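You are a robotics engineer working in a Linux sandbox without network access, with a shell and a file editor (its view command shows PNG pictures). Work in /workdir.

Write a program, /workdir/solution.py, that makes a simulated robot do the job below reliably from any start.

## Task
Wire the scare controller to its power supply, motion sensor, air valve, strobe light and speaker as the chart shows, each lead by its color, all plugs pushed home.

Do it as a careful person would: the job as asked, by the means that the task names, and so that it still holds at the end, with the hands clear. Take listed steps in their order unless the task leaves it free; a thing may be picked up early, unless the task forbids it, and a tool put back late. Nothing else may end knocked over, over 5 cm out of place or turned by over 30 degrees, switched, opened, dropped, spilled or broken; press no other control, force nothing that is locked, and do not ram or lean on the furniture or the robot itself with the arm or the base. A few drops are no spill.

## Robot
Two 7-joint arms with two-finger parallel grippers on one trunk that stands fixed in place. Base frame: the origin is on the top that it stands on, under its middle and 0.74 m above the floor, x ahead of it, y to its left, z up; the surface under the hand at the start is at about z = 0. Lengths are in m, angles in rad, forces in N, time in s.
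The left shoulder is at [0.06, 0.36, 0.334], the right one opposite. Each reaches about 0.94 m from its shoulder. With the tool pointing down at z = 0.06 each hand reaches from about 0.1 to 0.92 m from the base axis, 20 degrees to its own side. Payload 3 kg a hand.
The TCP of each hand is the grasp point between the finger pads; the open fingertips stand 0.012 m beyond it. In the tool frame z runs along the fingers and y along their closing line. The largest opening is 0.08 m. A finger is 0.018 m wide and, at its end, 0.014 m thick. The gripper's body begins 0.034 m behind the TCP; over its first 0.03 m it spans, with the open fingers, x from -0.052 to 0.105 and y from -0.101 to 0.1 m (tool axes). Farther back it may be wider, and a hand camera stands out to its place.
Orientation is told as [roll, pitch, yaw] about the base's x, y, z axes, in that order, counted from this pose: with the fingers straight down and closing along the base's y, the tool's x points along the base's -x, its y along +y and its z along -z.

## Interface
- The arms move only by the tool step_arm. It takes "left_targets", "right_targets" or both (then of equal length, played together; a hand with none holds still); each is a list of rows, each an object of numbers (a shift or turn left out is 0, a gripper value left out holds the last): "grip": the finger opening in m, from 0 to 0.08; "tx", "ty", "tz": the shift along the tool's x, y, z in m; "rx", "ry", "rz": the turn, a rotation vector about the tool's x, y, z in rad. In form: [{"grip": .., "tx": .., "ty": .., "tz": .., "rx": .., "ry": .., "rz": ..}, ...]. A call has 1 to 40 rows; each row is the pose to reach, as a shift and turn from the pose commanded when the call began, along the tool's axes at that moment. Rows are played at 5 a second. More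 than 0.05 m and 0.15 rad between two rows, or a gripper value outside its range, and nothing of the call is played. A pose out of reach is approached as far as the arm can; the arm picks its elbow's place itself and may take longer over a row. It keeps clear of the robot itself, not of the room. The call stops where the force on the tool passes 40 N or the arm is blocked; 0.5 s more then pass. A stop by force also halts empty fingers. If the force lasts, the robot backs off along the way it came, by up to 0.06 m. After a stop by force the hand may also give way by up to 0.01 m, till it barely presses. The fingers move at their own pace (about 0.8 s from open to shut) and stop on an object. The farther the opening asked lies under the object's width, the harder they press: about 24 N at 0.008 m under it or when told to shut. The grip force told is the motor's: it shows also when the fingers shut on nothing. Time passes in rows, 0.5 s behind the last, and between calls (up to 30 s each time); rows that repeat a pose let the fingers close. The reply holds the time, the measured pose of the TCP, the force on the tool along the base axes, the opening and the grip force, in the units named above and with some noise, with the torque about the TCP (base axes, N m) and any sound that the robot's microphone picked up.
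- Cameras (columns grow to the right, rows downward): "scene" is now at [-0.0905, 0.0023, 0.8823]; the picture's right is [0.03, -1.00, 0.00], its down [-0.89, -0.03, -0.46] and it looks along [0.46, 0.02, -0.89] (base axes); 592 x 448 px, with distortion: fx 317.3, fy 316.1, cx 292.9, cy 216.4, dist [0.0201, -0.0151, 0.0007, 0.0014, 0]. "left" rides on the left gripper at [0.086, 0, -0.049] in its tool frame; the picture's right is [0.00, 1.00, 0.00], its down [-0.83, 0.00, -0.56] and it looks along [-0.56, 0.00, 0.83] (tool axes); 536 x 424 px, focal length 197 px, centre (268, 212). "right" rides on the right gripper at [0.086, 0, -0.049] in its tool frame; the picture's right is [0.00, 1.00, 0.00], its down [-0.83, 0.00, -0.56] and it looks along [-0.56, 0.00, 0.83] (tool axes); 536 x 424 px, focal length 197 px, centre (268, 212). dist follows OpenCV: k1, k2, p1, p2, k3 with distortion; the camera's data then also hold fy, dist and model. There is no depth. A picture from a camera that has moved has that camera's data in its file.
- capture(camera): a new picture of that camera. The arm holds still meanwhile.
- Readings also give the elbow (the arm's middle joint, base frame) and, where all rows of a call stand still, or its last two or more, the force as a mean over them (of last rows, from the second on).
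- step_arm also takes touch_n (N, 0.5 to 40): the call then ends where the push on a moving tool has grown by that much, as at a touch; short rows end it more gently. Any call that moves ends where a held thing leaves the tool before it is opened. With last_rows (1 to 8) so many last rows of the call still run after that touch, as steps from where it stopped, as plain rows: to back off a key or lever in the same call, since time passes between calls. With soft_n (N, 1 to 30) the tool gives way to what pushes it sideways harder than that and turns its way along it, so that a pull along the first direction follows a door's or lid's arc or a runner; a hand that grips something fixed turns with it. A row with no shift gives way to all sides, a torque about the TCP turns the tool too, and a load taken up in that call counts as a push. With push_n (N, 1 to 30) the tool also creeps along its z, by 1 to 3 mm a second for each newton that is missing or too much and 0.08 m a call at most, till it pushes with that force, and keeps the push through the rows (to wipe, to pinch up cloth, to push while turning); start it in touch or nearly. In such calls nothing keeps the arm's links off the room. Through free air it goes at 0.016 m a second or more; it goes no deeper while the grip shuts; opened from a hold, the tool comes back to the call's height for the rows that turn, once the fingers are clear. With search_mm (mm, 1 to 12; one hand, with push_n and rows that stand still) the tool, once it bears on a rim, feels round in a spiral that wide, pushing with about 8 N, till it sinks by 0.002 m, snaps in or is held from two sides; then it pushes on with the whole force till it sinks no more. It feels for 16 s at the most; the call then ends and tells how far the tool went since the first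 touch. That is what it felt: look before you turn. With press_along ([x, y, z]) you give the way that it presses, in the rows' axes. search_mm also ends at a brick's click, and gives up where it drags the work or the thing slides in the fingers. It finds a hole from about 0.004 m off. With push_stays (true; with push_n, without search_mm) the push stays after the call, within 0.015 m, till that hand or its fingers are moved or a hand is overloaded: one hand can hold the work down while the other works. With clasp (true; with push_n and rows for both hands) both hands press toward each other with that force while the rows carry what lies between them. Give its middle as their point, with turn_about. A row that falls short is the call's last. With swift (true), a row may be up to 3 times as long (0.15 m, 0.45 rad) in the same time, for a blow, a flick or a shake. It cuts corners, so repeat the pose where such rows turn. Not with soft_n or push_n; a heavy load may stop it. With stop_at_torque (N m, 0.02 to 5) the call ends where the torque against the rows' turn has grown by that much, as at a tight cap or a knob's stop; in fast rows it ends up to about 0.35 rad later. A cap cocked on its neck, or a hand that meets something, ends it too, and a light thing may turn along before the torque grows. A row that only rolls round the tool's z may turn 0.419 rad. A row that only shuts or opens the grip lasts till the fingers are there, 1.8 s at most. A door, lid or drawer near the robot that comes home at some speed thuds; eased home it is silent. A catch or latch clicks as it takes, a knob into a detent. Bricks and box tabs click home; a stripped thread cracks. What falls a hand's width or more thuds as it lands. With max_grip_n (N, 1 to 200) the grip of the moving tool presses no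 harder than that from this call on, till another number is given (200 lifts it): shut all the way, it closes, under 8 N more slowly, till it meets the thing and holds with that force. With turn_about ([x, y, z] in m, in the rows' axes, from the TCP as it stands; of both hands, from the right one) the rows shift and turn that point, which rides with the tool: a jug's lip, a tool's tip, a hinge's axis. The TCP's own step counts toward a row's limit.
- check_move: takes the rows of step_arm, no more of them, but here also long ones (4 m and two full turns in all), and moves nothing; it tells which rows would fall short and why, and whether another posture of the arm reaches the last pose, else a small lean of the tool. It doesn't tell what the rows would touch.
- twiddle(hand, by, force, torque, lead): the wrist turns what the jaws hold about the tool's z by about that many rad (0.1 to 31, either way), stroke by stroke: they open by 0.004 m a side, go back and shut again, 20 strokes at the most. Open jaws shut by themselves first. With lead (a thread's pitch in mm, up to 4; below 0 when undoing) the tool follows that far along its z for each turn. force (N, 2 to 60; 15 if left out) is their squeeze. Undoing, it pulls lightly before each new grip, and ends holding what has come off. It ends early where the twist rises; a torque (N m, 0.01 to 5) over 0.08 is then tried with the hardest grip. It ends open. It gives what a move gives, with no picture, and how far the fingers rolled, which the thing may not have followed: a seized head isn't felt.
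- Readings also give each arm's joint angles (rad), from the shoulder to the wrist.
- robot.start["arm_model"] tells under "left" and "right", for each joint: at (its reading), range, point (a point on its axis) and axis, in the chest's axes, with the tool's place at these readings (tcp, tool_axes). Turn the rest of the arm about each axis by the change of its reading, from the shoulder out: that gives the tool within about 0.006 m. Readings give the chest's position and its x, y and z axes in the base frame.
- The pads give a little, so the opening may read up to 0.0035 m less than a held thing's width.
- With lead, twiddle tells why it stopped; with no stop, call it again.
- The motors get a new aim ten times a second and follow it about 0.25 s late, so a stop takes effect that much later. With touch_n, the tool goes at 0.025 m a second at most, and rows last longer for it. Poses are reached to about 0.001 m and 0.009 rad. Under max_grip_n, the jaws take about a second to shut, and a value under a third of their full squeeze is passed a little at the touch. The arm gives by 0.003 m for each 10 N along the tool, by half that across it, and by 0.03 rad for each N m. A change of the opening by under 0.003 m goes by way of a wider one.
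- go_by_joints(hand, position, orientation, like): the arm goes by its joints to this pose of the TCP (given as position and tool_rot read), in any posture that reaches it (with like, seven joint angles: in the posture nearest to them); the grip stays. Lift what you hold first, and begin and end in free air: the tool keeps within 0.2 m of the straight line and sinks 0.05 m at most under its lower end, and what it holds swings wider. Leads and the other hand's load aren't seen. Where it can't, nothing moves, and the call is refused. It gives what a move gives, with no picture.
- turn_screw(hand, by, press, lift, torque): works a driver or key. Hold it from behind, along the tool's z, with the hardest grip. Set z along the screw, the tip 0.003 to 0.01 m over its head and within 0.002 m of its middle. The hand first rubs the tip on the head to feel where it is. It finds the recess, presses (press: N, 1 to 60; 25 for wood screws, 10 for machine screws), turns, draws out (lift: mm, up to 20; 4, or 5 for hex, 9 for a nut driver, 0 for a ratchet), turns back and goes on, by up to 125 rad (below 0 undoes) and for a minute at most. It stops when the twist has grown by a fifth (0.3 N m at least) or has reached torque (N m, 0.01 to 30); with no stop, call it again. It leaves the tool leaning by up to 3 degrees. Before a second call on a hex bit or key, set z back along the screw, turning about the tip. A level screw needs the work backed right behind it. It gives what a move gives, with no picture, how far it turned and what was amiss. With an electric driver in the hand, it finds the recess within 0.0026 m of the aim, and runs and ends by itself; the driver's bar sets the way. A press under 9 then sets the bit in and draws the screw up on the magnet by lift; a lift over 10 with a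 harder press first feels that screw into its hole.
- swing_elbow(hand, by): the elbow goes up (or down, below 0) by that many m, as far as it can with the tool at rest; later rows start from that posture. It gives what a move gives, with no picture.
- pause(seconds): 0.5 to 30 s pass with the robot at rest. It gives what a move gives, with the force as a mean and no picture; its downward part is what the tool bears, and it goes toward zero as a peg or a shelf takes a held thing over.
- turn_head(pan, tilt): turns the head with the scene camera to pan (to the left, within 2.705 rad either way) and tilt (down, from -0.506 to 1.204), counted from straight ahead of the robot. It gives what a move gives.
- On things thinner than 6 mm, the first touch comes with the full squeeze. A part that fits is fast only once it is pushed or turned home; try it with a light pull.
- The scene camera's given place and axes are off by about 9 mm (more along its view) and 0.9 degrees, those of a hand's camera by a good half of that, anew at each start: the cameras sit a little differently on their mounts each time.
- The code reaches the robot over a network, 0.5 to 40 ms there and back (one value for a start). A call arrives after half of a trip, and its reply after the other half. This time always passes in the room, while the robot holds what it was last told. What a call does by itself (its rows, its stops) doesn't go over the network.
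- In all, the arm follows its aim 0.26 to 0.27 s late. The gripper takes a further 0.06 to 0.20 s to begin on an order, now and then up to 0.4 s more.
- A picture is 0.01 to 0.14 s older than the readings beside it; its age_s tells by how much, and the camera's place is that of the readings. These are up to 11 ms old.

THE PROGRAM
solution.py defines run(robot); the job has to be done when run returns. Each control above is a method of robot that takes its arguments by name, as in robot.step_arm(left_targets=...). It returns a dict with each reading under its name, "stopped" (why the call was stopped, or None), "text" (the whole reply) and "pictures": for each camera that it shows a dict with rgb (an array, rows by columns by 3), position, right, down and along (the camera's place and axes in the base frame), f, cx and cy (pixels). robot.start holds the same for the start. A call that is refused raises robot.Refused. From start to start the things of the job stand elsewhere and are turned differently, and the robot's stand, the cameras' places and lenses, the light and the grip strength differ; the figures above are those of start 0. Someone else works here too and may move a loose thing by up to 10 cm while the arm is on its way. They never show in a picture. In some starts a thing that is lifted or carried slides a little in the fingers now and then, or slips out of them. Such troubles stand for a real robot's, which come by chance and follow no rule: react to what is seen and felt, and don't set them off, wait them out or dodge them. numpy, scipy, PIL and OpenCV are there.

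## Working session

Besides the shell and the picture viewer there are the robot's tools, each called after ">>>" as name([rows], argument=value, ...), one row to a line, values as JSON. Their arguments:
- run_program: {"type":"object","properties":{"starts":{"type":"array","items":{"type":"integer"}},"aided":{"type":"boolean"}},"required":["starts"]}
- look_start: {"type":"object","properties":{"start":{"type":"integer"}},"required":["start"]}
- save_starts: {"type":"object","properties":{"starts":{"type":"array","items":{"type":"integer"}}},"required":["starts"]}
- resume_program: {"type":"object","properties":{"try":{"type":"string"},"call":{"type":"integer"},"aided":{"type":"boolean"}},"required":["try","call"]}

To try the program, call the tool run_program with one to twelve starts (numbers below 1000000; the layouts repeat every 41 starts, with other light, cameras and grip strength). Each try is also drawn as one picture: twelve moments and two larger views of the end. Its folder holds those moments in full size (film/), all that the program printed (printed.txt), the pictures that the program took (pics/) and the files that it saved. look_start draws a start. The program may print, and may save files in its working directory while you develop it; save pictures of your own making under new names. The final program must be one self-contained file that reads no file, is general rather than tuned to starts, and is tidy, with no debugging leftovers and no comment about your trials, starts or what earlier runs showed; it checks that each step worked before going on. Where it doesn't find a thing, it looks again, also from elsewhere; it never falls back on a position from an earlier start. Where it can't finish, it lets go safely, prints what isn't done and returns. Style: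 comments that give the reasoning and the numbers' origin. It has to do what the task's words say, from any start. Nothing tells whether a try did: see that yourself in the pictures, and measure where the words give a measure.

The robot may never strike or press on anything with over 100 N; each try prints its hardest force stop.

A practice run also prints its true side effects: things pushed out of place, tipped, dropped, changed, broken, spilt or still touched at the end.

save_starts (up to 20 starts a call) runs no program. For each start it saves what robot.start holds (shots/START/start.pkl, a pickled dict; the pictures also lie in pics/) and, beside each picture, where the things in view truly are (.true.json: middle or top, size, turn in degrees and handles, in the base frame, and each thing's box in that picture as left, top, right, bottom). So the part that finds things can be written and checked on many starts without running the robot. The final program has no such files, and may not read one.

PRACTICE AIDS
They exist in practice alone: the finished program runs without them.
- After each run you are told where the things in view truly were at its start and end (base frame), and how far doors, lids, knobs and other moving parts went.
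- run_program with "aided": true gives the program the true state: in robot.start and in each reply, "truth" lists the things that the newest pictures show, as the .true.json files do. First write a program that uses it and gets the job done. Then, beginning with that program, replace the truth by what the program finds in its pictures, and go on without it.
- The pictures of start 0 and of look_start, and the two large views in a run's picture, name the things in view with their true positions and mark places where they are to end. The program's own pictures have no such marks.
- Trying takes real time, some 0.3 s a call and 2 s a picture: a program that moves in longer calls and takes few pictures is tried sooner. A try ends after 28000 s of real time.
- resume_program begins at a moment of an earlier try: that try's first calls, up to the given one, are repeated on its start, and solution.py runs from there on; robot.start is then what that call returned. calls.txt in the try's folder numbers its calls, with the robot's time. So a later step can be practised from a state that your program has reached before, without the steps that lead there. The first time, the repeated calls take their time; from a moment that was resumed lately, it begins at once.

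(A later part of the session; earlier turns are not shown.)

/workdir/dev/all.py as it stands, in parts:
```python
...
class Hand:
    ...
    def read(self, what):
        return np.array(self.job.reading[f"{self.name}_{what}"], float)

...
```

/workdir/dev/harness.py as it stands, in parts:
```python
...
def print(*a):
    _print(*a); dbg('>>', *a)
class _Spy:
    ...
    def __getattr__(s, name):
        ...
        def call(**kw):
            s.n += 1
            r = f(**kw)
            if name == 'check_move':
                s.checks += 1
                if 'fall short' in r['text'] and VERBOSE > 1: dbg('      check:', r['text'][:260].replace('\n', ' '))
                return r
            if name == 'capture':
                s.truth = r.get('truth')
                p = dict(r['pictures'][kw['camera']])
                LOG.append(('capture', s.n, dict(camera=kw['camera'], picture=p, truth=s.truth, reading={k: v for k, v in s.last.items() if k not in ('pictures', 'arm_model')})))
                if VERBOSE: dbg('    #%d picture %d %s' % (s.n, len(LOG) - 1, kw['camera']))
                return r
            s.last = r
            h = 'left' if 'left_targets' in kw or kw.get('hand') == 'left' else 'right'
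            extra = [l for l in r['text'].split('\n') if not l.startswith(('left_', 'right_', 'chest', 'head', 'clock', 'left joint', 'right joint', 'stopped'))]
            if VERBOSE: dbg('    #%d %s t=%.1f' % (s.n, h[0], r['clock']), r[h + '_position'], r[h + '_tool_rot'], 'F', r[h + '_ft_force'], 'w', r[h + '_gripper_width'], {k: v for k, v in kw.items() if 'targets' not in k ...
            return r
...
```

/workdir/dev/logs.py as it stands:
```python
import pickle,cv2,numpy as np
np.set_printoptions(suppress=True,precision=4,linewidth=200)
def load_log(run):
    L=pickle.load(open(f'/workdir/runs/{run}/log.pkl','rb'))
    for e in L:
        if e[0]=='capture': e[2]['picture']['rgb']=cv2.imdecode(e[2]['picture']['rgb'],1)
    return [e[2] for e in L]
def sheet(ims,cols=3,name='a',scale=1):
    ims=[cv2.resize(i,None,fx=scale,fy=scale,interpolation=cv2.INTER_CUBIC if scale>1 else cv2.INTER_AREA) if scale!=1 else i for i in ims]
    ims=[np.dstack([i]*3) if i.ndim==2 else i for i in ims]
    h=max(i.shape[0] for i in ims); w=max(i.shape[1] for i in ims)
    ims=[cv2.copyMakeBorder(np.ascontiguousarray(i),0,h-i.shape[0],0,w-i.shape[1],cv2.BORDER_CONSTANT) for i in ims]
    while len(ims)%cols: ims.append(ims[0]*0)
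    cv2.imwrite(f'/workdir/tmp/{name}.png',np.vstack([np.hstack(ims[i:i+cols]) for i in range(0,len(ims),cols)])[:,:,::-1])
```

```bash
cd /workdir/runs; ls -la --time-style=full-iso 009*/log.txt 009*/solution.py 009*/calls.txt; cd 010_start0; grep -B1 -E "picture.*$" log.txt | grep -E "w 0.01[0-9]" | awk '{print $(NF)}' | sort | uniq -c; grep -n -E "can't make|blocked|passed its" log.txt | cut -c1-260
```

```text
-rw-r--r-- 1 agent agent   859 1970-01-01 00:00:00.000000000 +0000 009_start16/calls.txt
-rw-r--r-- 1 agent agent 11438 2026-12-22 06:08:11.123230903 +0000 009_start16/solution.py
-rw-r--r-- 1 agent agent   857 1970-01-01 00:00:00.000000000 +0000 009_start20/calls.txt
-rw-r--r-- 1 agent agent 11438 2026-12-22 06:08:11.003011807 +0000 009_start20/solution.py
-rw-r--r-- 1 agent agent   859 1970-01-01 00:00:00.000000000 +0000 009_start24/calls.txt
-rw-r--r-- 1 agent agent 11438 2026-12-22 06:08:10.427891166 +0000 009_start24/solution.py
-rw-r--r-- 1 agent agent   857 1970-01-01 00:00:00.000000000 +0000 009_start3/calls.txt
-rw-r--r-- 1 agent agent 11438 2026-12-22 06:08:10.037782967 +0000 009_start3/solution.py
      1 0.0132
      2 0.0133
      2 0.0134
      2 0.0136
      3 0.014
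     31 N
237:>> blue lead: the arm can't make that move
352:    #265 l t=463.6 [0.4412, 0.1358, 0.0437] [-0.004, -0.068, 0.012] F [-0.7, 0.4, 0.9] w 0.0137 {'push_n': 18.0, 'search_mm': 6.0, 'press_along': [-0.9983745530801471, -0.001381844617423978, 0.056976681787116776]} stopped in row 5 (left hand): the force on
447:    #337 r t=595.1 [0.4274, 0.216, 0.0448] [0.002, -0.054, -0.004] F [-0.2, -0.6, -0.4] w 0.014  stopped in row 8 (right hand): the force on the tool passed its limit at 40 N (the readings are from after the stops so far: 2, the hardest at 40 N
448:>> yellow lead: stopped in row 8 (right hand): the force on the tool passed its limit at 40 N (the readings are from after the stop); the commanded pose is now the measured one
508:>> black lead: the arm can't make that move
560:    #417 r t=736.6 [0.4693, -0.2869, 0.4194] [0.0, 0.227, 0.002] F [0.9, 0.7, -0.6] w 0.0802  stopped in row 7 (right hand): the arm was blocked (forearm on something outside); the commanded pose is now t the right forearm leant on something, up to 38 N st
561:>> red lead: stopped in row 7 (right hand): the arm was blocked (forearm on something outside); the commanded pose is now the measured one
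570:    #422 r t=746.6 [0.4513, -0.1409, 0.4345] [0.005, -0.007, 0.007] F [1.2, -0.9, 0.2] w 0.0802  stopped in row 13 (right hand): the arm was blocked (forearm on something outside); the commanded pose is now  the right forearm leant on something, up to 111 
571:>> red lead: stopped in row 13 (right hand): the arm was blocked (forearm on something outside); the commanded pose is now the measured one
580:    #427 r t=756.9 [0.4469, -0.1258, 0.4285] [0.002, -0.01, 0.014] F [0.2, -0.4, 0.5] w 0.0802  stopped in row 12 (right hand): the arm was blocked (forearm on something outside); the commanded pose is now  the right forearm leant on something, up to 125 N
581:>> red lead: stopped in row 12 (right hand): the arm was blocked (forearm on something outside); the commanded pose is now the measured one
639:>> red lead: the arm can't make that move
771:>> green lead: the arm can't make that move
851:>> green lead: the arm can't make that move
957:>> green lead: the arm can't make that move
1106:>> green lead: the arm can't make that move
1144:    #861 l t=1496.2 [0.441, -0.2186, 0.0436] [0.0, -0.071, 0.0] F [-2.2, 0.2, 1.5] w 0.0134 {'push_n': 18.0, 'search_mm': 6.0, 'press_along': [-0.9974803369507605, -0.0009504655879606441, 0.07093711307745118]} stopped in row 5 (left hand): the force on th
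1212:>> blue lead: the arm can't make that move
1344:    #1011 l t=1747.0 [0.337, 0.1998, 0.0422] [0.003, -0.255, -2.716] F [0.3, 0.4, 0.9] w 0.0135  stopped in row 6 (left hand): the force on the tool passed its limit at 40 N (the readings are from after the  hardest press of base, trunk or arm so far: 81 
1345:>> yellow lead: stopped in row 6 (left hand): the force on the tool passed its limit at 40 N (the readings are from after the stop); the commanded pose is now the measured one
1506:>> yellow lead: the arm can't make that move
1649:>> red lead: the arm can't make that movels: cannot access '009*/log.txt': No such file or directory
```

```bash
cd /workdir/dev; cat > t9.py <<'E'
from logs import *
import re
dbg=print
exec(open('all.py').read())
L=load_log('010_start0')
txt=open('../runs/010_start0/log.txt').read().split('\n')
idx=[(int(re.search(r'picture (\d+)',txt[i-1]).group(1)),l) for i,l in enumerate(txt) if l.startswith('held')]
ims=[]
for i,l in idx:
    print(i,L[i]['reading'][L[i]['camera']+'_gripper_width'],l[l.index('ERR'):])
for i,l in idx[:3]+idx[4:5]+idx[6:7]+idx[10:11]+idx[12:13]+idx[14:15]+idx[16:17]+idx[20:22]+idx[23:24]:
    im=L[i]['picture']['rgb'][235:335,228:308]
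    im=np.uint8(np.clip((im/255.)**0.7*300,0,255))
    ims.append(im)
sheet(ims,6,'a',4)
E
python3 t9.py
```

```text
20 0.0134 ERR [-2.3 -0.1 -0.6] tilt 58/107 yaw -1.0
21 0.0134 ERR [-2.4 -0.3  0.3] tilt 61/107 yaw 1.0
30 0.0133 ERR [-0.6 -0.1 -1.8] tilt 58/104 yaw -2.0
31 0.0132 ERR [ 0.9  0.2 10.1] tilt 4/107 yaw 0.0
36 0.014 ERR [-1.4  0.3 -1.7] tilt 54/106 yaw -26.0
37 0.0133 ERR [0.5 0.2 9.4] tilt 3/107 yaw 0.0
48 0.014 ERR [ 1.8  1.1 -4.9] tilt 59/102 yaw -173.0
49 0.014 ERR [ 0.6  1.2 -8.3] tilt 59/85 yaw -174.0
54 0.0136 ERR [-3.7  0.8 -2.8] tilt 58/93 yaw 0.0
55 0.0136 ERR [-5.7  0.2 -0.1] tilt 63/73 yaw 1.0
60 0.0137 ERR [ 2.5  1.2 -6.8] tilt 58/98 yaw 171.0
61 0.0138 ERR [-3.2  1.2 -6.4] tilt 59/63 yaw 173.0
66 0.0141 ERR [-6.6  1.7 -7.4] tilt 48/51 yaw 167.0
67 0.014 ERR [-6.8  2.2 -3.7] tilt 46/57 yaw 170.0
72 0.0135 ERR [ 5.2  0.8 -1. ] tilt 59/77 yaw 1.0
73 0.0135 ERR [ 4.7  1.2 -1.1] tilt 59/61 yaw 1.0
104 0.0137 ERR [ 1.3 -0.  -1.9] tilt 58/107 yaw 2.0
105 0.0136 ERR [ 1.3  0.  -2.3] tilt 59/109 yaw 1.0
114 0.0138 ERR [ 1.3  0.7 -3.5] tilt 58/103 yaw -11.0
115 0.0136 ERR [-0.2  0.2  8.6] tilt 10/117 yaw 0.0
144 0.0134 ERR [0.8 0.7 0.1] tilt 63/116 yaw 176.0
171 0.0136 ERR [ 0.4  0.8 -1.7] tilt 49/119 yaw 2.0
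172 0.0135 ERR [ 0.4 -0.1 -1.6] tilt 49/119 yaw 1.0
179 0.015 ERR [-1.4  0.6 -1.1] tilt 55/105 yaw -41.0
180 0.0135 ERR [-1.9 -0.1  9.3] tilt 6/112 yaw -2.0
185 0.0151 ERR [-4.2  0.9  0.2] tilt 56/109 yaw -42.0
186 0.0136 ERR [-2.1  0.2  9.6] tilt 3/108 yaw 0.0
205 0.0154 ERR [-4.8 -0.   1.3] tilt 58/111 yaw -47.0
206 0.0152 ERR [-7.5 -0.6  2.2] tilt 61/115 yaw -47.0
215 0.0155 ERR [ 1.5 -0.2 -6.1] tilt 54/108 yaw 137.0
216 0.0155 ERR [ 4.2 -1.1 -8.7] tilt 54/100 yaw 137.0
229 0.014 ERR [ 1.6  1.  -6.6] tilt 56/96 yaw 173.0
230 0.0139 ERR [-3.6  0.9 -7.5] tilt 56/65 yaw 174.0
245 0.0138 ERR [-0.6  0.8 -4.9] tilt 53/99 yaw -179.0
246 0.0138 ERR [-5.   0.7 -4. ] tilt 61/63 yaw -180.0
251 0.0136 ERR [ 0.9  1.1 -1.4] tilt 58/112 yaw -177.0
252 0.0136 ERR [-0.5  0.2  0.5] tilt 61/114 yaw 180.0
259 0.0136 ERR [ 2.3 -0.   0.8] tilt 58/84 yaw 2.0
260 0.0136 ERR [-4.7  0.7  2.3] tilt 28/136 yaw 0.0
```

View /workdir/tmp/a.png

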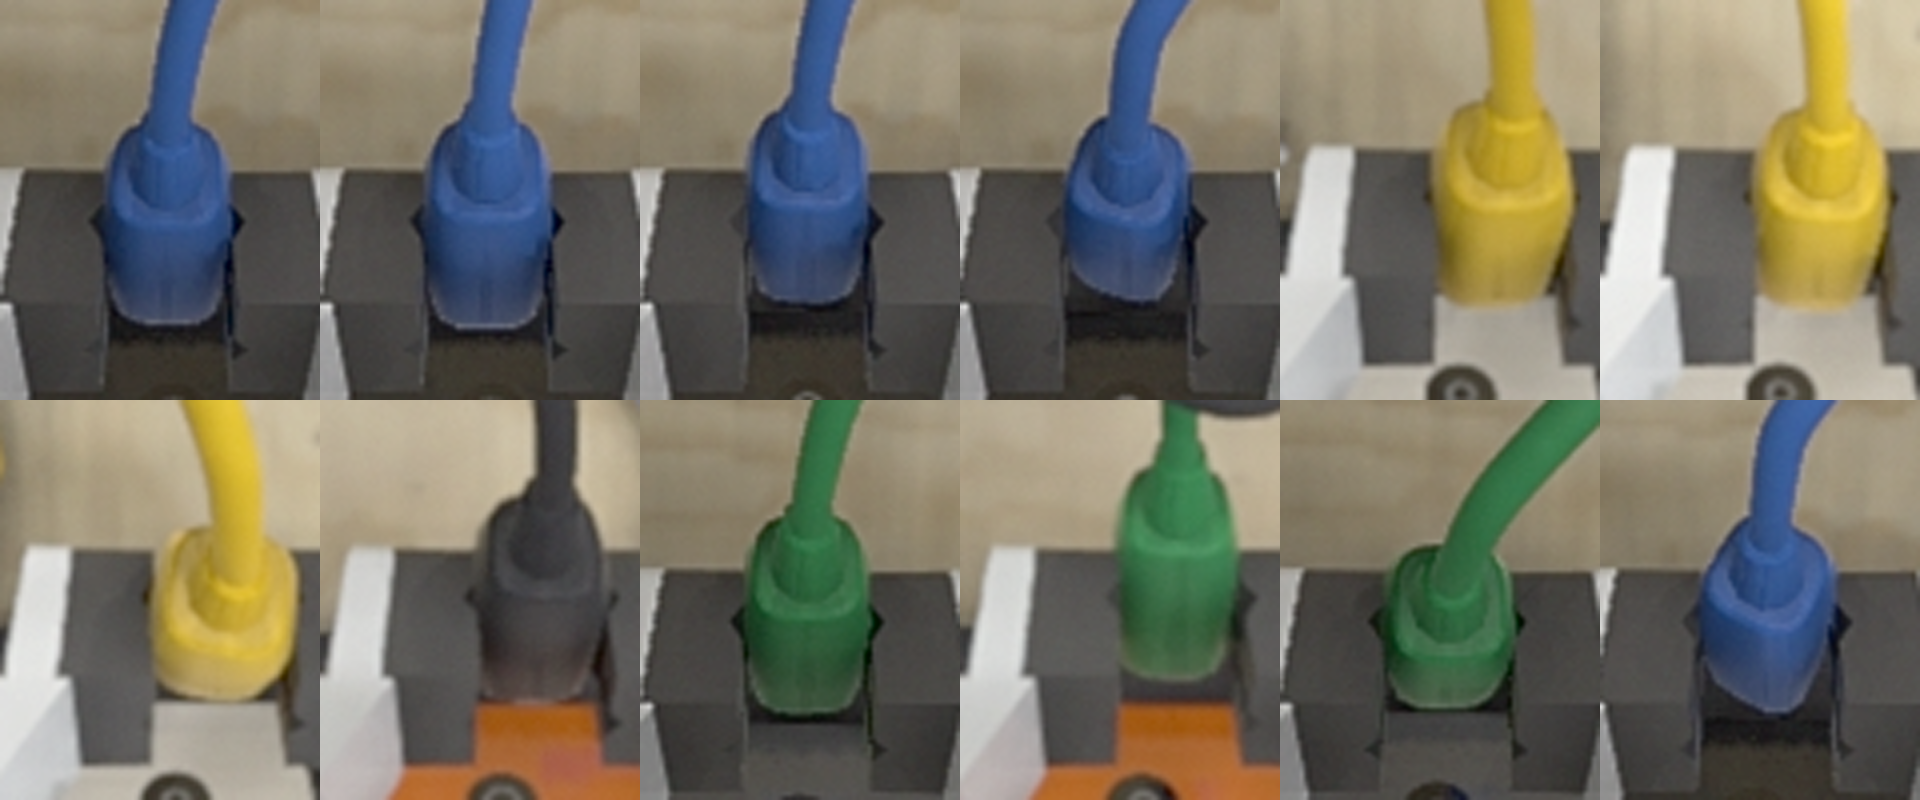

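```bash
cd /workdir/dev; cat > t10.py <<'E'
from logs import *
L=load_log('010_start0')
last=None
for i,e in enumerate(L[1:],1):
    r=e['reading']; h=e['camera']
    if i<100 or i>200 and i<216: print(i,round(r['clock']),h[0],r[h+'_position'],r[h+'_tool_rot'],'J',r[h+'_joint angles'] if h+'_joint angles' in r else r.get(h+'_joint_angles'),'E',r[h+'_elbow'])
print(L[0]['arm_model'])
E
python3 t10.py; sed -n 500,582p ../runs/010_start0/log.txt | cut -c1-420 | grep -v picture
```

```text
1 8 l [0.4653, 0.0468, 0.2409] [-0.005, -0.703, 0.03] J [-0.248, -0.124, 0.909, 2.527, -1.215, 0.36, 1.81] E [0.0899, 0.3026, 0.6541]
2 10 l [0.4137, 0.0491, 0.1494] [0.0, -0.199, 0.019] J [-0.18, 0.115, 0.873, 2.564, -0.571, 0.408, 1.216] E [0.1572, 0.315, 0.6453]
3 13 l [0.4175, 0.0044, 0.1147] [0.006, -0.349, 0.702] J [0.888, 0.271, -0.049, 2.351, -0.616, 0.607, 2.07] E [0.1682, 0.2342, 0.6154]
4 16 l [0.3517, 0.0455, 0.1104] [-0.005, 0.199, -0.002] J [0.492, 0.15, 0.293, 2.539, 0.178, 0.604, 0.63] E [0.1587, 0.2779, 0.6347]
5 19 l [0.42, 0.0849, 0.1147] [0.004, -0.346, -0.707] J [0.469, 0.166, 0.052, 2.719, -0.562, -0.098, 0.382] E [0.1738, 0.2959, 0.6314]
6 22 l [0.4136, -0.1958, 0.1131] [-0.003, -0.302, 0.0] J [1.292, 0.59, -0.271, 1.908, -0.23, 0.524, 1.267] E [0.1501, 0.1347, 0.5536]
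7 31 r [0.4042, 0.0433, 0.1484] [0.005, -0.197, 0.002] J [0.353, 0.243, 0.504, 2.358, -0.564, 0.497, 1.323] E [0.1829, -0.2738, 0.6244]
8 34 r [0.4191, 0.0869, 0.1186] [0.0, -0.349, -0.703] J [0.998, 0.422, -0.04, 2.089, -0.508, 0.733, 2.065] E [0.1725, -0.1922, 0.5907]
9 37 r [0.3515, 0.045, 0.1082] [-0.002, 0.199, -0.002] J [0.532, 0.318, 0.372, 2.313, 0.065, 0.658, 0.843] E [0.1941, -0.2468, 0.6087]
10 40 r [0.4205, 0.0051, 0.1152] [-0.002, -0.353, 0.7] J [0.632, 0.269, 0.047, 2.515, -0.702, 0.009, 0.677] E [0.1905, -0.2593, 0.6153]
11 43 r [0.4102, 0.224, 0.1104] [0.002, -0.304, 0.0] J [1.091, 0.635, -0.031, 1.792, -0.438, 0.609, 1.415] E [0.179, -0.1377, 0.5387]
12 45 r [0.4229, 0.175, 0.2195] [0.0, 0.602, -0.003] J [0.604, 0.688, 0.325, 1.395, 0.258, 1.478, 0.826] E [0.2575, -0.192, 0.5288]
13 48 r [0.4219, -0.173, 0.224] [0.0, 0.595, -0.002] J [0.23, 0.063, 0.15, 2.258, 0.206, 1.384, 0.288] E [0.1561, -0.3253, 0.6454]
14 60 l [0.3971, -0.3413, 0.1179] [-0.012, -0.251, 0.071] J [1.286, 0.951, -0.183, 1.206, -0.108, 0.906, 1.319] E [0.1614, 0.0756, 0.4486]
15 61 l [0.3952, -0.3426, 0.0582] [0.0, -0.249, 0.094] J [1.285, 1.073, -0.183, 1.138, -0.105, 0.871, 1.361] E [0.1622, 0.0604, 0.4146]
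16 75 l [0.4212, -0.1735, 0.2182] [-0.007, 0.597, -0.005] J [0.826, 0.656, 0.024, 1.405, 0.424, 1.506, 0.723] E [0.2382, 0.1707, 0.534]
17 78 l [0.4205, 0.1748, 0.2217] [0.003, 0.597, 0.0] J [0.538, 0.063, -0.161, 2.265, 0.218, 1.384, 0.271] E [0.1512, 0.3185, 0.6428]
18 84 l [0.2453, -0.247, 0.11] [0.002, -0.257, -1.873] J [0.887, 0.546, 0.368, 2.051, -0.079, 0.374, -0.616] E [0.1817, 0.163, 0.5639]
19 86 l [0.2444, -0.2416, 0.0528] [0.002, -0.257, -1.873] J [0.92, 0.663, 0.323, 2.04, -0.119, 0.269, -0.602] E [0.1946, 0.1385, 0.5338]
20 95 l [0.3613, -0.2193, 0.1049] [-0.005, 0.305, -0.007] J [1.042, 0.688, -0.012, 1.648, 0.325, 0.991, 0.822] E [0.1935, 0.1287, 0.5234]
21 112 l [0.3609, -0.2195, 0.1037] [0.0, 0.295, -0.002] J [1.052, 0.686, -0.021, 1.653, 0.321, 0.983, 0.831] E [0.1902, 0.1281, 0.5229]
22 134 l [0.4212, -0.1729, 0.2187] [-0.005, 0.595, -0.005] J [0.869, 0.654, -0.037, 1.405, 0.454, 1.517, 0.707] E [0.2263, 0.166, 0.5358]
23 136 l [0.4211, 0.1734, 0.2233] [0.0, 0.595, -0.002] J [0.597, 0.063, -0.22, 2.262, 0.223, 1.388, 0.267] E [0.1538, 0.3179, 0.6446]
24 143 l [0.3241, -0.2266, 0.1116] [-0.002, -0.091, -1.916] J [0.908, 0.571, 0.241, 1.904, -0.106, 0.62, -0.724] E [0.1919, 0.1597, 0.5587]
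25 144 l [0.3242, -0.2236, 0.0601] [-0.003, -0.089, -1.93] J [0.941, 0.667, 0.199, 1.895, -0.105, 0.534, -0.747] E [0.2004, 0.1406, 0.5315]
26 159 l [0.42, -0.175, 0.2196] [-0.003, 0.595, -0.005] J [0.887, 0.656, -0.054, 1.398, 0.463, 1.522, 0.707] E [0.2313, 0.1644, 0.5319]
27 161 l [0.4224, 0.1764, 0.2179] [-0.002, 0.595, 0.002] J [0.611, 0.072, -0.241, 2.265, 0.227, 1.374, 0.258] E [0.1528, 0.318, 0.6427]
28 166 l [0.2652, -0.2291, 0.1095] [0.0, -0.26, -0.646] J [1.299, 0.489, -0.065, 2.086, -0.325, 0.372, 0.89] E [0.125, 0.1481, 0.5737]
29 168 l [0.269, -0.2276, 0.053] [0.002, -0.258, -0.655] J [1.309, 0.618, -0.089, 2.054, -0.351, 0.271, 0.916] E [0.1327, 0.1214, 0.5425]
30 175 l [0.3607, -0.2194, 0.1057] [0.0, 0.297, 0.007] J [0.951, 0.684, 0.098, 1.658, 0.236, 0.969, 0.888] E [0.2066, 0.1404, 0.5277]
31 198 l [0.3621, -0.217, 0.104] [-0.001, 0.298, -0.002] J [0.935, 0.686, 0.112, 1.662, 0.225, 0.965, 0.883] E [0.2085, 0.1443, 0.526]
32 234 l [0.4202, -0.1731, 0.2207] [-0.004, 0.59, -0.002] J [0.78, 0.649, 0.089, 1.415, 0.386, 1.492, 0.749] E [0.2379, 0.1734, 0.5376]
33 237 l [0.4202, 0.1759, 0.2194] [0.002, 0.592, 0.004] J [0.471, 0.061, -0.096, 2.274, 0.215, 1.37, 0.272] E [0.1524, 0.3211, 0.6441]
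34 242 l [0.2974, -0.2265, 0.1093] [-0.002, -0.255, -0.101] J [1.232, 0.529, -0.023, 1.972, -0.412, 0.564, 1.454] E [0.1383, 0.1395, 0.5662]
35 243 l [0.2995, -0.2218, 0.0575] [0.0, -0.26, -0.133] J [1.241, 0.63, -0.049, 1.965, -0.459, 0.463, 1.475] E [0.146, 0.1203, 0.5405]
36 251 l [0.3609, -0.2179, 0.1052] [-0.005, 0.302, -0.006] J [0.812, 0.696, 0.258, 1.667, 0.115, 0.955, 0.946] E [0.2256, 0.1523, 0.5264]
37 268 l [0.3612, -0.2178, 0.1059] [-0.002, 0.3, 0.002] J [0.817, 0.695, 0.251, 1.665, 0.119, 0.956, 0.951] E [0.2261, 0.1514, 0.5255]
38 305 l [0.42, -0.1764, 0.2209] [-0.001, 0.597, 0.002] J [0.686, 0.665, 0.218, 1.405, 0.319, 1.482, 0.794] E [0.2503, 0.1836, 0.5319]
39 307 l [0.423, 0.1752, 0.2216] [0.002, 0.597, -0.004] J [0.342, 0.068, 0.035, 2.258, 0.206, 1.384, 0.274] E [0.1605, 0.321, 0.6446]
40 311 l [0.4211, 0.1752, 0.2198] [0.002, 0.588, -0.004] J [0.344, 0.061, 0.037, 2.272, 0.206, 1.368, 0.276] E [0.1573, 0.3233, 0.6432]
41 313 l [0.4241, -0.176, 0.2201] [-0.002, 0.597, 0.003] J [0.682, 0.675, 0.216, 1.389, 0.319, 1.489, 0.792] E [0.2539, 0.1834, 0.5304]
42 326 r [0.3695, 0.2808, 0.1139] [-0.001, -0.087, -0.052] J [0.813, 0.796, 0.4, 1.531, -0.478, 0.88, 1.461] E [0.2284, -0.1334, 0.5037]
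43 327 r [0.3657, 0.2795, 0.0555] [0.0, -0.089, -0.061] J [0.845, 0.888, 0.356, 1.52, -0.508, 0.792, 1.497] E [0.2281, -0.1218, 0.4738]
44 341 r [0.4207, 0.1755, 0.2207] [0.005, 0.597, 0.002] J [0.356, 0.768, 0.681, 1.414, 0.031, 1.445, 0.958] E [0.2916, -0.2207, 0.5183]
45 343 r [0.4214, -0.1759, 0.2199] [-0.002, 0.595, -0.004] J [-0.197, 0.077, 0.578, 2.269, 0.176, 1.368, 0.307] E [0.1608, -0.3355, 0.6443]
46 349 r [0.3229, 0.2707, 0.105] [-0.003, -0.256, 1.559] J [0.478, 0.813, 0.726, 1.822, -0.761, 0.545, 0.051] E [0.2751, -0.186, 0.5087]
47 350 r [0.3228, 0.2726, 0.0474] [0.0, -0.26, 1.543] J [0.553, 0.915, 0.63, 1.773, -0.82, 0.463, 0.101] E [0.2796, -0.1666, 0.4734]
48 360 r [0.3629, 0.2158, 0.1043] [-0.004, 0.299, 0.007] J [0.538, 0.782, 0.581, 1.662, -0.182, 0.967, 1.117] E [0.2728, -0.1818, 0.5135]
49 373 r [0.3614, 0.2151, 0.105] [-0.004, 0.3, 0.0] J [0.564, 0.764, 0.55, 1.67, -0.145, 0.962, 1.105] E [0.2642, -0.1814, 0.5132]
50 401 r [0.4221, 0.1755, 0.2201] [0.0, 0.592, -0.007] J [0.454, 0.724, 0.538, 1.41, 0.124, 1.449, 0.906] E [0.2776, -0.2066, 0.5227]
51 404 r [0.4206, -0.1744, 0.2207] [-0.002, 0.59, 0.0] J [-0.009, 0.065, 0.391, 2.271, 0.19, 1.368, 0.297] E [0.1553, -0.329, 0.644]
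52 415 l [0.3402, -0.1623, 0.1066] [-0.002, -0.258, -1.471] J [0.712, 0.452, 0.337, 2.227, -0.11, 0.255, -0.368] E [0.1969, 0.2016, 0.5834]
53 416 l [0.3393, -0.1617, 0.0527] [0.0, -0.26, -1.491] J [0.759, 0.583, 0.276, 2.197, -0.161, 0.154, -0.36] E [0.219, 0.1765, 0.5545]
54 425 l [0.3598, 0.1332, 0.1048] [-0.007, 0.298, -0.002] J [0.592, 0.082, 0.009, 2.632, 0.272, 0.689, 0.368] E [0.146, 0.2998, 0.64]
55 449 l [0.3617, 0.1328, 0.1061] [-0.005, 0.302, 0.0] J [0.586, 0.084, 0.01, 2.625, 0.269, 0.7, 0.37] E [0.1497, 0.3005, 0.6409]
56 477 l [0.4225, 0.1779, 0.2182] [-0.005, 0.592, -0.002] J [1.658, 0.258, -1.321, 2.257, 0.407, 1.438, 0.086] E [0.1303, 0.2556, 0.6343]
57 480 l [0.4198, -0.1757, 0.2209] [-0.005, 0.592, -0.002] J [1.393, 0.82, -0.803, 1.361, 0.897, 1.723, 0.506] E [0.164, 0.1034, 0.5059]
58 491 r [0.3295, 0.2547, 0.1054] [-0.003, -0.26, 0.6] J [0.63, 0.71, 0.579, 1.841, -0.906, 0.625, 1.187] E [0.2428, -0.1713, 0.5318]
59 492 r [0.3257, 0.2603, 0.0502] [-0.002, -0.262, 0.608] J [0.702, 0.822, 0.497, 1.784, -0.983, 0.564, 1.248] E [0.2486, -0.15, 0.4967]
60 502 r [0.3615, 0.2162, 0.1057] [0.0, 0.297, 0.003] J [0.414, 0.846, 0.738, 1.663, -0.339, 0.986, 1.215] E [0.2892, -0.1971, 0.4984]
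61 517 r [0.3605, 0.2159, 0.1049] [-0.002, 0.297, 0.004] J [0.45, 0.824, 0.693, 1.667, -0.291, 0.976, 1.189] E [0.2835, -0.1928, 0.5018]
62 550 r [0.4231, 0.1766, 0.2203] [0.002, 0.592, 0.0] J [0.332, 0.794, 0.723, 1.4, -0.01, 1.45, 0.979] E [0.2938, -0.2207, 0.5114]
63 553 r [0.4194, -0.1743, 0.2197] [0.002, 0.592, 0.0] J [-0.3, 0.075, 0.686, 2.278, 0.175, 1.361, 0.312] E [0.1607, -0.3361, 0.6441]
64 558 r [0.3169, 0.2188, 0.1029] [-0.004, -0.258, 0.049] J [0.75, 0.607, 0.459, 1.925, -0.805, 0.7, 1.71] E [0.2104, -0.1709, 0.5507]
65 559 r [0.3199, 0.22, 0.048] [-0.002, -0.257, 0.094] J [0.768, 0.728, 0.419, 1.883, -0.913, 0.63, 1.745] E [0.2278, -0.1496, 0.5198]
66 567 r [0.3621, 0.2171, 0.1035] [0.002, 0.302, 0.003] J [0.424, 0.85, 0.726, 1.656, -0.323, 0.986, 1.204] E [0.2911, -0.1979, 0.4965]
67 593 r [0.3595, 0.2163, 0.1037] [0.0, 0.303, 0.002] J [0.435, 0.838, 0.712, 1.663, -0.305, 0.979, 1.199] E [0.2895, -0.1945, 0.4983]
68 604 r [0.4203, 0.1751, 0.221] [0.004, 0.595, 0.005] J [0.344, 0.775, 0.7, 1.414, 0.016, 1.447, 0.963] E [0.2932, -0.2199, 0.5158]
69 607 r [0.4184, -0.1732, 0.2204] [-0.004, 0.593, -0.003] J [-0.272, 0.072, 0.661, 2.276, 0.178, 1.365, 0.318] E [0.1596, -0.3344, 0.643]
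70 612 r [0.3429, -0.2928, 0.1053] [0.005, -0.26, -1.271] J [-0.717, -0.436, 1.372, 3.033, 0.574, 0.332, 1.33] E [0.0262, -0.2238, 0.6259]
71 613 r [0.3429, -0.2918, 0.0474] [-0.003, -0.258, -1.25] J [-1.576, -0.321, 2.176, 2.998, 0.41, 0.04, 1.452] E [0.128, -0.2128, 0.6203]
72 622 r [0.3571, 0.0898, 0.1065] [0.004, 0.295, -0.002] J [-1.529, -0.536, 2.433, 2.084, 0.726, 0.967, 0.426] E [0.108, -0.1422, 0.5734]
73 651 r [0.3617, 0.0914, 0.1051] [-0.004, 0.295, 0.002] J [-1.506, -0.569, 2.4, 2.061, 0.749, 0.993, 0.41] E [0.1001, -0.1364, 0.5671]
74 683 r [0.4219, 0.1754, 0.2184] [-0.002, 0.59, 0.004] J [-1.805, -0.794, 2.424, 1.354, 0.836, 1.695, 0.527] E [0.1753, -0.1122, 0.5084]
75 686 r [0.4217, -0.1756, 0.2183] [0.002, 0.593, -0.002] J [-1.642, -0.162, 1.998, 2.262, 0.33, 1.405, 0.166] E [0.1402, -0.2792, 0.6391]
76 689 r [0.4207, -0.1745, 0.2204] [0.002, 0.593, -0.002] J [-1.635, -0.152, 1.995, 2.262, 0.323, 1.407, 0.175] E [0.1409, -0.2871, 0.6416]
77 692 r [0.4226, 0.1748, 0.219] [0.002, 0.602, 0.002] J [-1.806, -0.801, 2.417, 1.347, 0.85, 1.709, 0.524] E [0.1754, -0.1132, 0.5089]
78 697 r [0.3328, 0.0935, 0.1097] [-0.003, -0.26, 1.106] J [-1.452, -0.37, 2.588, 2.402, 0.822, 0.229, -0.702] E [0.083, -0.1773, 0.6026]
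79 698 r [0.3387, 0.1008, 0.0508] [0.0, -0.26, 1.043] J [-1.424, -0.595, 2.597, 2.269, 1.223, 0.246, -0.937] E [0.0709, -0.1219, 0.557]
80 710 r [0.4195, 0.1752, 0.2215] [0.0, 0.59, -0.005] J [-1.669, -0.892, 2.187, 1.354, 1.0, 1.789, 0.473] E [0.1568, -0.0899, 0.4951]
81 712 r [0.4223, -0.1745, 0.2179] [0.0, 0.593, 0.0] J [-1.388, -0.476, 1.691, 2.234, 0.564, 1.531, -0.052] E [0.1137, -0.1974, 0.6085]
82 718 r [0.2225, 0.1635, 0.1107] [0.003, -0.4, 0.075] J [-0.805, -0.616, 2.194, 2.306, 0.251, 0.389, 1.199] E [-0.0452, -0.1542, 0.5631]
83 719 r [0.23, 0.1675, 0.0561] [0.0, -0.395, 0.014] J [-0.977, -0.716, 2.368, 2.241, 0.253, 0.333, 1.279] E [-0.0331, -0.1209, 0.5353]
84 730 r [0.423, 0.1771, 0.2194] [-0.002, 0.599, 0.0] J [-1.838, -0.789, 2.468, 1.339, 0.817, 1.693, 0.545] E [0.1846, -0.1114, 0.511]
85 733 r [0.4176, -0.1762, 0.2211] [0.0, 0.59, 0.0] J [-1.676, -0.112, 2.042, 2.278, 0.291, 1.393, 0.202] E [0.1401, -0.2985, 0.643]
86 739 r [0.4212, -0.1757, 0.2206] [0.0, 0.595, 0.0] J [-1.735, -0.126, 2.098, 2.262, 0.297, 1.401, 0.195] E [0.1431, -0.2947, 0.6391]
87 742 r [0.4211, 0.1758, 0.2207] [0.0, 0.595, 0.0] J [-1.815, -0.787, 2.442, 1.353, 0.829, 1.695, 0.536] E [0.1786, -0.1131, 0.5146]
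88 749 r [0.419, -0.1761, 0.2199] [-0.007, 0.597, -0.002] J [-1.047, 0.515, 1.485, 2.272, -0.213, 1.379, 0.67] E [0.2123, -0.4593, 0.6091]
89 752 r [0.4254, 0.1764, 0.2219] [0.005, 0.59, -0.003] J [0.15, 0.958, 1.031, 1.393, -0.272, 1.475, 1.131] E [0.3267, -0.2485, 0.481]
90 759 r [0.4199, -0.1767, 0.2187] [-0.003, 0.592, 0.002] J [-1.061, 0.648, 1.517, 2.267, -0.321, 1.405, 0.764] E [0.2274, -0.4897, 0.5809]
91 762 r [0.4225, 0.1764, 0.2211] [-0.004, 0.599, -0.007] J [0.129, 1.0, 1.086, 1.388, -0.319, 1.494, 1.166] E [0.3347, -0.249, 0.4707]
92 771 r [0.2911, -0.3401, 0.1111] [0.003, -0.396, 3.004] J [-0.052, -0.23, 0.117, 2.985, 0.138, 0.782, -3.065] E [0.0651, -0.3526, 0.6583]
93 772 r [0.2921, -0.339, 0.056] [0.0, -0.401, 3.028] J [-0.047, 0.028, 0.115, 2.958, 0.129, 0.553, -3.084] E [0.1497, -0.3582, 0.6467]
94 789 r [0.4219, -0.1744, 0.2202] [0.0, 0.594, 0.007] J [-1.356, -0.754, 1.595, 2.204, 0.733, 1.688, -0.22] E [0.0932, -0.128, 0.5635]
95 792 r [0.4212, 0.1766, 0.2187] [-0.004, 0.593, -0.004] J [-1.618, -0.993, 2.046, 1.325, 1.119, 1.873, 0.44] E [0.1437, -0.0815, 0.4753]
96 800 r [0.2797, -0.3091, 0.1117] [0.004, -0.402, 3.013] J [-0.464, -0.318, 0.737, 2.991, 0.459, 0.841, -3.194] E [0.0489, -0.2912, 0.6503]
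97 802 r [0.2789, -0.3101, 0.0554] [0.005, -0.396, 3.04] J [-0.585, 0.017, 0.77, 2.991, 0.187, 0.527, -3.032] E [0.1463, -0.348, 0.6492]
98 819 r [0.4206, -0.1738, 0.2195] [-0.002, 0.59, 0.002] J [-1.351, -0.866, 1.562, 2.199, 0.799, 1.754, -0.274] E [0.0887, -0.1073, 0.5403]
99 822 r [0.4232, 0.1755, 0.2197] [0.0, 0.592, -0.003] J [-1.595, -1.037, 1.976, 1.321, 1.176, 1.911, 0.424] E [0.144, -0.072, 0.4667]
201 1675 l [0.4202, -0.1758, 0.2207] [-0.002, 0.6, -0.002] J [-1.716, -0.864, 2.264, 1.342, 0.953, 1.77, 0.489] E [0.164, 0.0966, 0.4985]
202 1678 l [0.4206, 0.1745, 0.2203] [0.002, 0.593, 0.0] J [-1.421, -0.325, 1.754, 2.248, 0.454, 1.471, 0.051] E [0.1257, 0.2363, 0.6298]
203 1683 l [0.3336, -0.2061, 0.1073] [-0.002, -0.26, 0.3] J [-1.079, -0.881, 2.178, 1.902, 0.648, 0.757, 1.112] E [-0.0082, 0.0863, 0.4984]
204 1685 l [0.3244, -0.206, 0.0529] [0.0, -0.26, 0.307] J [-1.192, -0.897, 2.346, 1.895, 0.581, 0.642, 1.19] E [0.0086, 0.0763, 0.4878]
205 1693 l [0.3595, -0.2186, 0.1051] [-0.002, 0.302, 0.004] J [-1.578, -0.813, 2.485, 1.62, 0.803, 1.159, 0.583] E [0.1104, 0.0862, 0.5055]
206 1713 l [0.3614, -0.2167, 0.1041] [-0.002, 0.304, 0.0] J [-1.566, -0.824, 2.463, 1.618, 0.82, 1.171, 0.569] E [0.108, 0.083, 0.504]
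207 1729 l [0.4211, -0.1749, 0.2216] [-0.002, 0.592, -0.003] J [-1.812, -0.782, 2.436, 1.36, 0.827, 1.691, 0.532] E [0.1753, 0.114, 0.5135]
208 1732 l [0.4207, 0.1734, 0.2201] [0.002, 0.595, 0.0] J [-1.658, -0.152, 2.021, 2.258, 0.321, 1.408, 0.178] E [0.1415, 0.2825, 0.643]
209 1740 l [0.3234, 0.232, 0.1046] [0.0, -0.257, -2.71] J [-1.527, 0.689, 1.58, 2.883, -0.88, 0.747, -1.773] E [0.1511, 0.5596, 0.5792]
210 1742 l [0.3238, 0.2346, 0.0486] [0.0, -0.26, -2.709] J [-1.14, 0.546, 1.157, 2.848, -0.916, 0.49, -1.785] E [0.2107, 0.5047, 0.5883]
211 1758 l [0.4221, 0.1761, 0.2183] [0.0, 0.593, -0.001] J [-1.813, -0.119, 2.175, 2.264, 0.288, 1.393, 0.199] E [0.144, 0.2965, 0.6414]
212 1761 l [0.4228, -0.1757, 0.2203] [-0.002, 0.593, 0.0] J [-1.826, -0.784, 2.454, 1.353, 0.82, 1.688, 0.538] E [0.1795, 0.114, 0.5111]
213 1766 l [0.3186, 0.205, 0.1089] [-0.003, -0.168, 0.503] J [-1.885, 0.244, 2.243, 2.993, -1.052, 0.365, 1.869] E [0.1148, 0.4051, 0.6496]
214 1768 l [0.3187, 0.2033, 0.0507] [0.005, -0.171, 0.579] J [-1.815, -0.202, 2.25, 2.936, -0.976, -0.01, 2.005] E [0.149, 0.2652, 0.6347]
215 1778 l [0.3622, 0.2153, 0.1052] [0.0, 0.299, 0.005] J [-0.644, -0.002, 1.056, 2.745, 0.192, 0.681, 0.251] E [0.1342, 0.3282, 0.6485]
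{'left': {'at': [0.08081, -0.05411, 0.07697, 2.23053, 0.00506, 0.96499, 0.15499], 'range': [[-2.86234, 2.86234], [-1.72788, 1.72788], [-2.86234, 2.86234], [0.10472, 3.03687], [-2.86234, 2.86234], [-0.57596, 3.12414], [-3.64774, 2.07694]], 'point': [[0.06, 0.36, 0.0], [0.06, 0.36, 0.0], [0.043, 0.3614, 0.3156], [0.1243, 0.3484, 0.32], [0.4826, 0.2921, 0.1691], [0.4826, 0.2921, 0.1691], [0.5695, 0.2785, 0.0621]], 'axis': [[0.0, 0.0, -1.0], [0.0808, 0.9967, 0.0], [0.0538, -0.0044, -0.9985], [0.1571, 0.9876, 0.0042], [-0.8122, 0.1268, 0.5695], [0.1543, 0.988, 0.0001], [0.0, -0.0001, 1.0]], 'slides': [False, False, False, False, False, False, False], 'tcp': [0.5695, 0.2785, -0.0379], 'tool_axes': [[-1.0, 0.0, 0.0], [0.0, 1.0, 0.0001], [0.0, 0.0001, -1.0]]}, 'right': {'at': [0.09791, 0.13771, 0.10664, 2.04273, -0.0178, 0.96185, 0.2138], 'range': [[-2.86234, 2.86234], [-1.72788, 1.72788], [-2.86234, 2.86234], [0.10472, 3.03687], [-2.86234, 2.86234], [-0.57596, 3.12414], [-3.64774, 2.07694]], 'point': [[0.06, -0.36, 0.0], [0.06, -0.36, 0.0], [0.1032, -0.3558, 0.313], [0.1832, -0.3391, 0.3018], [0.5374, -0.2637, 0.1498], [0.5374, -0.2637, 0.1498], [0.6234, -0.245, 0.0428]], 'axis': [[0.0, 0.0, 1.0], [-0.0977, 0.9952, 0.0], [0.1366, 0.0134, 0.9905], [-0.2022, 0.9792, 0.0146], [0.8016, 0.1741, -0.5719], [-0.2122, 0.9772, 0.0], [0.0, 0.0001, -1.0]], 'slides': [False, False, False, False, False, False, False], 'tcp': [0.6234, -0.245, -0.0572], 'tool_axes': [[-1.0, 0.0001, 0.0], [0.0001, 1.0, 0.0001], [0.0, 0.0001, -1.0]]}}
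    #377 r t=683.1 [0.4219, 0.1754, 0.2184] [-0.002, 0.59, 0.004] F [-0.2, 0.1, 0.3] w 0.0801   stops so far: 2, the hardest at 40 N
    #379 r t=685.9 [0.4217, -0.1756, 0.2183] [0.002, 0.593, -0.002] F [-0.4, -0.4, 0.3] w 0.0801   stops so far: 2, the hardest at 40 N
option black 0 [0.2312 0.167  0.0059] 93 m0.65 c0.00 (np.float64(0.52), 'across', 'right', None)
option black 3 [0.3374 0.0969 0.0063] 65 m0.71 c0.00 (np.float64(1.02), 'across', 'right', None)
== step 685.9 black 0 across right in 0.52
Grasp(hand=<<run_path>.Hand object at 0x7f96917ae710>, kind='across', turn=0.0, lean=0.26, opening=0.028, low=0.0045, aside=0.0, cost=0.12) 1.6228883406857824 0.0
>> black lead: the arm can't make that move
    #382 r t=688.8 [0.4207, -0.1745, 0.2204] [0.002, 0.593, -0.002] F [0.8, 0.0, 0.4] w 0.0801   stops so far: 2, the hardest at 40 N
    #384 r t=691.6 [0.4226, 0.1748, 0.219] [0.002, 0.602, 0.002] F [-0.3, 0.0, 0.1] w 0.0801   stops so far: 2, the hardest at 40 N
option black 0 [0.2304 0.1666 0.006 ] 93 m0.66 c0.00 (np.float64(1.37), 'along', 'right', array([0.1931, 0.1398, 0.0215, 0.0592, 0.4   , 0.    ]))
option black 3 [0.3373 0.097  0.0065] 63 m0.71 c0.00 (np.float64(1.02), 'across', 'right', None)
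== step 691.6 black 3 across right in 1.02
Grasp(hand=<<run_path>.Hand object at 0x7f96917ae710>, kind='across', turn=0.0, lean=0.26, opening=0.028, low=0.0045, aside=0.0, cost=0.12) 1.1076041518570818 0.0
    #387 r t=696.8 [0.3328, 0.0935, 0.1097] [-0.003, -0.26, 1.106] F [0.3, -0.7, 0.0] w 0.0283   stops so far: 2, the hardest at 40 N
aim 1 [0.3399 0.1035 0.0046] [59.7723 -9.3853] m0.76 c0.00 ERR [ 7.8  0.8 -4.1] tilt 83/99 yaw 138.0
    #389 r t=698.2 [0.3387, 0.1008, 0.0508] [0.0, -0.26, 1.043] F [0.0, -0.7, 0.7] w 0.0283   stops so far: 2, the hardest at 40 N
aim 2 [0.3396 0.1033 0.0067] [ 58.8028 -13.2393] m0.76 c0.00 ERR [ 7.3  1.1 -1.7] tilt 83/103 yaw 138.0
    #391 r t=699.1 [0.3385, 0.1017, 0.0358] [0.002, -0.262, 1.028] F [1.1, -0.8, 0.2] w 0.0283   stops so far: 2, the hardest at 40 N
    #392 r t=699.9 [0.3381, 0.1002, 0.036] [0.0, -0.262, 1.028] F [0.9, 0.2, 0.8] w 0.0283   stops so far: 2, the hardest at 40 N
    #393 r t=702.3 [0.3373, 0.1009, 0.0172] [-0.003, -0.253, 1.028] F [-0.2, -0.3, 1.9] w 0.0283 {'touch_n': 4.0} stopped in row 8 (right hand): the force on the tool changed by as much as was asked; the commanded pose now l stops so far: 2, the hardest at 40 N
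    #394 r t=703.5 [0.3369, 0.1013, 0.017] [-0.002, -0.253, 1.028] F [-1.0, 0.3, 2.4] w 0.0157   stops so far: 2, the hardest at 40 N
>> black lead: the fingers shut to 0.0157 m
    #395 r t=705.0 [0.3376, 0.1005, 0.0168] [-0.002, -0.253, 1.028] F [-0.1, -0.5, 0.4] w 0.0279   stops so far: 2, the hardest at 40 N
    #396 r t=706.3 [0.3379, 0.1001, 0.1199] [-0.002, -0.253, 1.028] F [0.6, 0.1, 0.1] w 0.028   stops so far: 2, the hardest at 40 N
    #397 r t=709.5 [0.4195, 0.1752, 0.2215] [0.0, 0.59, -0.005] F [-0.5, 0.4, -0.3] w 0.0799   stops so far: 2, the hardest at 40 N
    #399 r t=712.2 [0.4223, -0.1745, 0.2179] [0.0, 0.593, 0.0] F [0.5, 0.7, 0.7] w 0.0799   stops so far: 2, the hardest at 40 N
option black 0 [0.2314 0.1663 0.0062] 94 m0.66 c0.00 (np.float64(1.41), 'along', 'right', array([0.1931, 0.1397, 0.0215, 0.0771, 0.4   , 0.    ]))
option black 3 [0.3385 0.099  0.0065] 67 m0.68 c0.00 (np.float64(1.5), 'along', 'right', array([0.3374, 0.0047, 0.0226, 2.7396, 0.09  , 0.    ]))
== step 712.2 black 0 along right move 1.41
Grasp(hand=<<run_path>.Hand object at 0x7f96917ae710>, kind='along', turn=-1.5707963267948966, lean=0.4, opening=0.04, low=0.0015, aside=0.002, cost=0.42) 0.07711459712447644 0.0
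    #402 r t=717.5 [0.2225, 0.1635, 0.1107] [0.003, -0.4, 0.075] F [0.9, 0.9, 0.9] w 0.0398   stops so far: 2, the hardest at 40 N
aim 1 [ 0.2391  0.1674 -0.0004] [90.695   2.0977] m0.83 c0.00 ERR [ 1.  -7.1 -8.5] tilt 90/88 yaw -179.0
    #404 r t=719.0 [0.23, 0.1675, 0.0561] [0.0, -0.395, 0.014] F [-0.3, 0.6, -0.5] w 0.0398   stops so far: 2, the hardest at 40 N
aim 2 [0.2355 0.1671 0.005 ] [ 74.8921 -11.3738] m0.77 c0.00 ERR [ 2.5 -3.  -2.7] tilt 90/101 yaw -179.0
    #406 r t=720.2 [0.228, 0.1702, 0.0377] [0.002, -0.405, -0.265] F [0.2, -0.2, 0.0] w 0.0398   stops so far: 2, the hardest at 40 N
    #407 r t=721.0 [0.2284, 0.1698, 0.0388] [-0.002, -0.396, -0.264] F [0.1, 0.8, 0.0] w 0.0398   stops so far: 2, the hardest at 40 N
    #408 r t=721.7 [0.2268, 0.1692, 0.0377] [0.002, -0.405, -0.264] F [1.2, -0.1, -0.5] w 0.0398   stops so far: 2, the hardest at 40 N
    #409 r t=722.5 [0.2288, 0.169, 0.0387] [-0.002, -0.396, -0.263] F [-1.0, -0.1, -0.1] w 0.0398   stops so far: 2, the hardest at 40 N
    #410 r t=724.4 [0.2271, 0.1695, 0.0227] [0.0, -0.396, -0.263] F [-0.2, -0.8, 2.2] w 0.0403 {'touch_n': 4.0}  stops so far: 2, the hardest at 40 N
    #411 r t=725.6 [0.2257, 0.1706, 0.0246] [0.007, -0.405, -0.263] F [-1.5, 2.9, 7.7] w 0.0   stops so far: 2, the hardest at 40 N
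>> black lead: the fingers shut to 0.0000 m
    #412 r t=726.9 [0.227, 0.1686, 0.1162] [0.003, -0.403, -0.264] F [0.1, -0.3, 0.5] w 0.0   stops so far: 2, the hardest at 40 N
    #413 r t=729.7 [0.423, 0.1771, 0.2194] [-0.002, 0.599, 0.0] F [0.2, 0.0, 0.5] w 0.0802   stops so far: 2, the hardest at 40 N
    #415 r t=732.7 [0.4176, -0.1762, 0.2211] [0.0, 0.59, 0.0] F [-0.3, 0.0, -0.7] w 0.0802   stops so far: 2, the hardest at 40 N
option red 6 [0.2845 0.1334 0.0074] 91 m0.80 c0.00 (np.float64(1.65), 'across', 'right', None)
option red 7 [ 0.286  -0.338   0.0072] -98 m0.81 c0.00 (np.float64(0.35), 'across', 'left', None)
== step 732.7 red 7 across left in 0.35
Grasp(hand=<<run_path>.Hand object at 0x7f96917dda90>, kind='across', turn=0.0, lean=0.26, opening=0.028, low=0.0015, aside=0.0, cost=0.0) -1.7093313846254024 -0.0
    #417 r t=736.6 [0.4693, -0.2869, 0.4194] [0.0, 0.227, 0.002] F [0.9, 0.7, -0.6] w 0.0802  stopped in row 7 (right hand): the arm was blocked (forearm on something outside); the commanded pose is now t the right forearm leant on something, up to 38 N stops so far: 3, the hardest at 40 N
>> red lead: stopped in row 7 (right hand): the arm was blocked (forearm on something outside); the commanded pose is now the measured one
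    #418 r t=738.8 [0.4212, -0.1757, 0.2206] [0.0, 0.595, 0.0] F [0.1, 0.1, 0.4] w 0.0802   stops so far: 3, the hardest at 40 N
    #420 r t=741.5 [0.4211, 0.1758, 0.2207] [0.0, 0.595, 0.0] F [-0.4, -0.6, -0.3] w 0.0802   stops so far: 3, the hardest at 40 N
option red 6 [0.2847 0.1333 0.0074] 91 m0.80 c0.00 (np.float64(1.78), 'across', 'right', None)
option red 7 [ 0.2858 -0.3381  0.0072] -98 m0.82 c0.00 (np.float64(0.87), 'across', 'left', None)
== step 741.5 red 7 across left in 0.87
Grasp(hand=<<run_path>.Hand object at 0x7f96917dda90>, kind='across', turn=0.0, lean=0.26, opening=0.028, low=0.0015, aside=0.0, cost=0.0) -1.7036249371541956 -0.0
    #422 r t=746.6 [0.4513, -0.1409, 0.4345] [0.005, -0.007, 0.007] F [1.2, -0.9, 0.2] w 0.0802  stopped in row 13 (right hand): the arm was blocked (forearm on something outside); the commanded pose is now  the right forearm leant on something, up to 111 N hardest press of base, trunk or arm so far: 69 N stops so far: 4, the hardest at 40 N
>> red lead: stopped in row 13 (right hand): the arm was blocked (forearm on something outside); the commanded pose is now the measured one
    #423 r t=748.8 [0.419, -0.1761, 0.2199] [-0.007, 0.597, -0.002] F [-0.1, -0.1, -0.7] w 0.0802   hardest press of base, trunk or arm so far: 69 N stops so far: 4, the hardest at 40 N
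    #425 r t=751.5 [0.4254, 0.1764, 0.2219] [0.005, 0.59, -0.003] F [-0.9, -0.2, -0.2] w 0.0802   hardest press of base, trunk or arm so far: 69 N stops so far: 4, the hardest at 40 N
option red 6 [0.2844 0.1333 0.0071] 91 m0.81 c0.00 (np.float64(1.65), 'across', 'right', None)
option red 7 [ 0.2857 -0.3381  0.0072] -98 m0.82 c0.00 (np.float64(1.36), 'across', 'left', None)
== step 751.5 red 7 across left in 1.36
Grasp(hand=<<run_path>.Hand object at 0x7f96917dda90>, kind='across', turn=0.0, lean=0.26, opening=0.028, low=0.0015, aside=0.0, cost=0.0) -1.70986735363284 -0.0
    #427 r t=756.9 [0.4469, -0.1258, 0.4285] [0.002, -0.01, 0.014] F [0.2, -0.4, 0.5] w 0.0802  stopped in row 12 (right hand): the arm was blocked (forearm on something outside); the commanded pose is now  the right forearm leant on something, up to 125 N hardest press of base, trunk or arm so far: 81 N stops so far: 5, the hardest at 40 N
>> red lead: stopped in row 12 (right hand): the arm was blocked (forearm on something outside); the commanded pose is now the measured one
    #428 r t=759.0 [0.4199, -0.1767, 0.2187] [-0.003, 0.592, 0.002] F [-0.3, -0.9, 0.6] w 0.0802   hardest press of base, trunk or arm so far: 81 N stops so far: 5, the hardest at 40 N
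```

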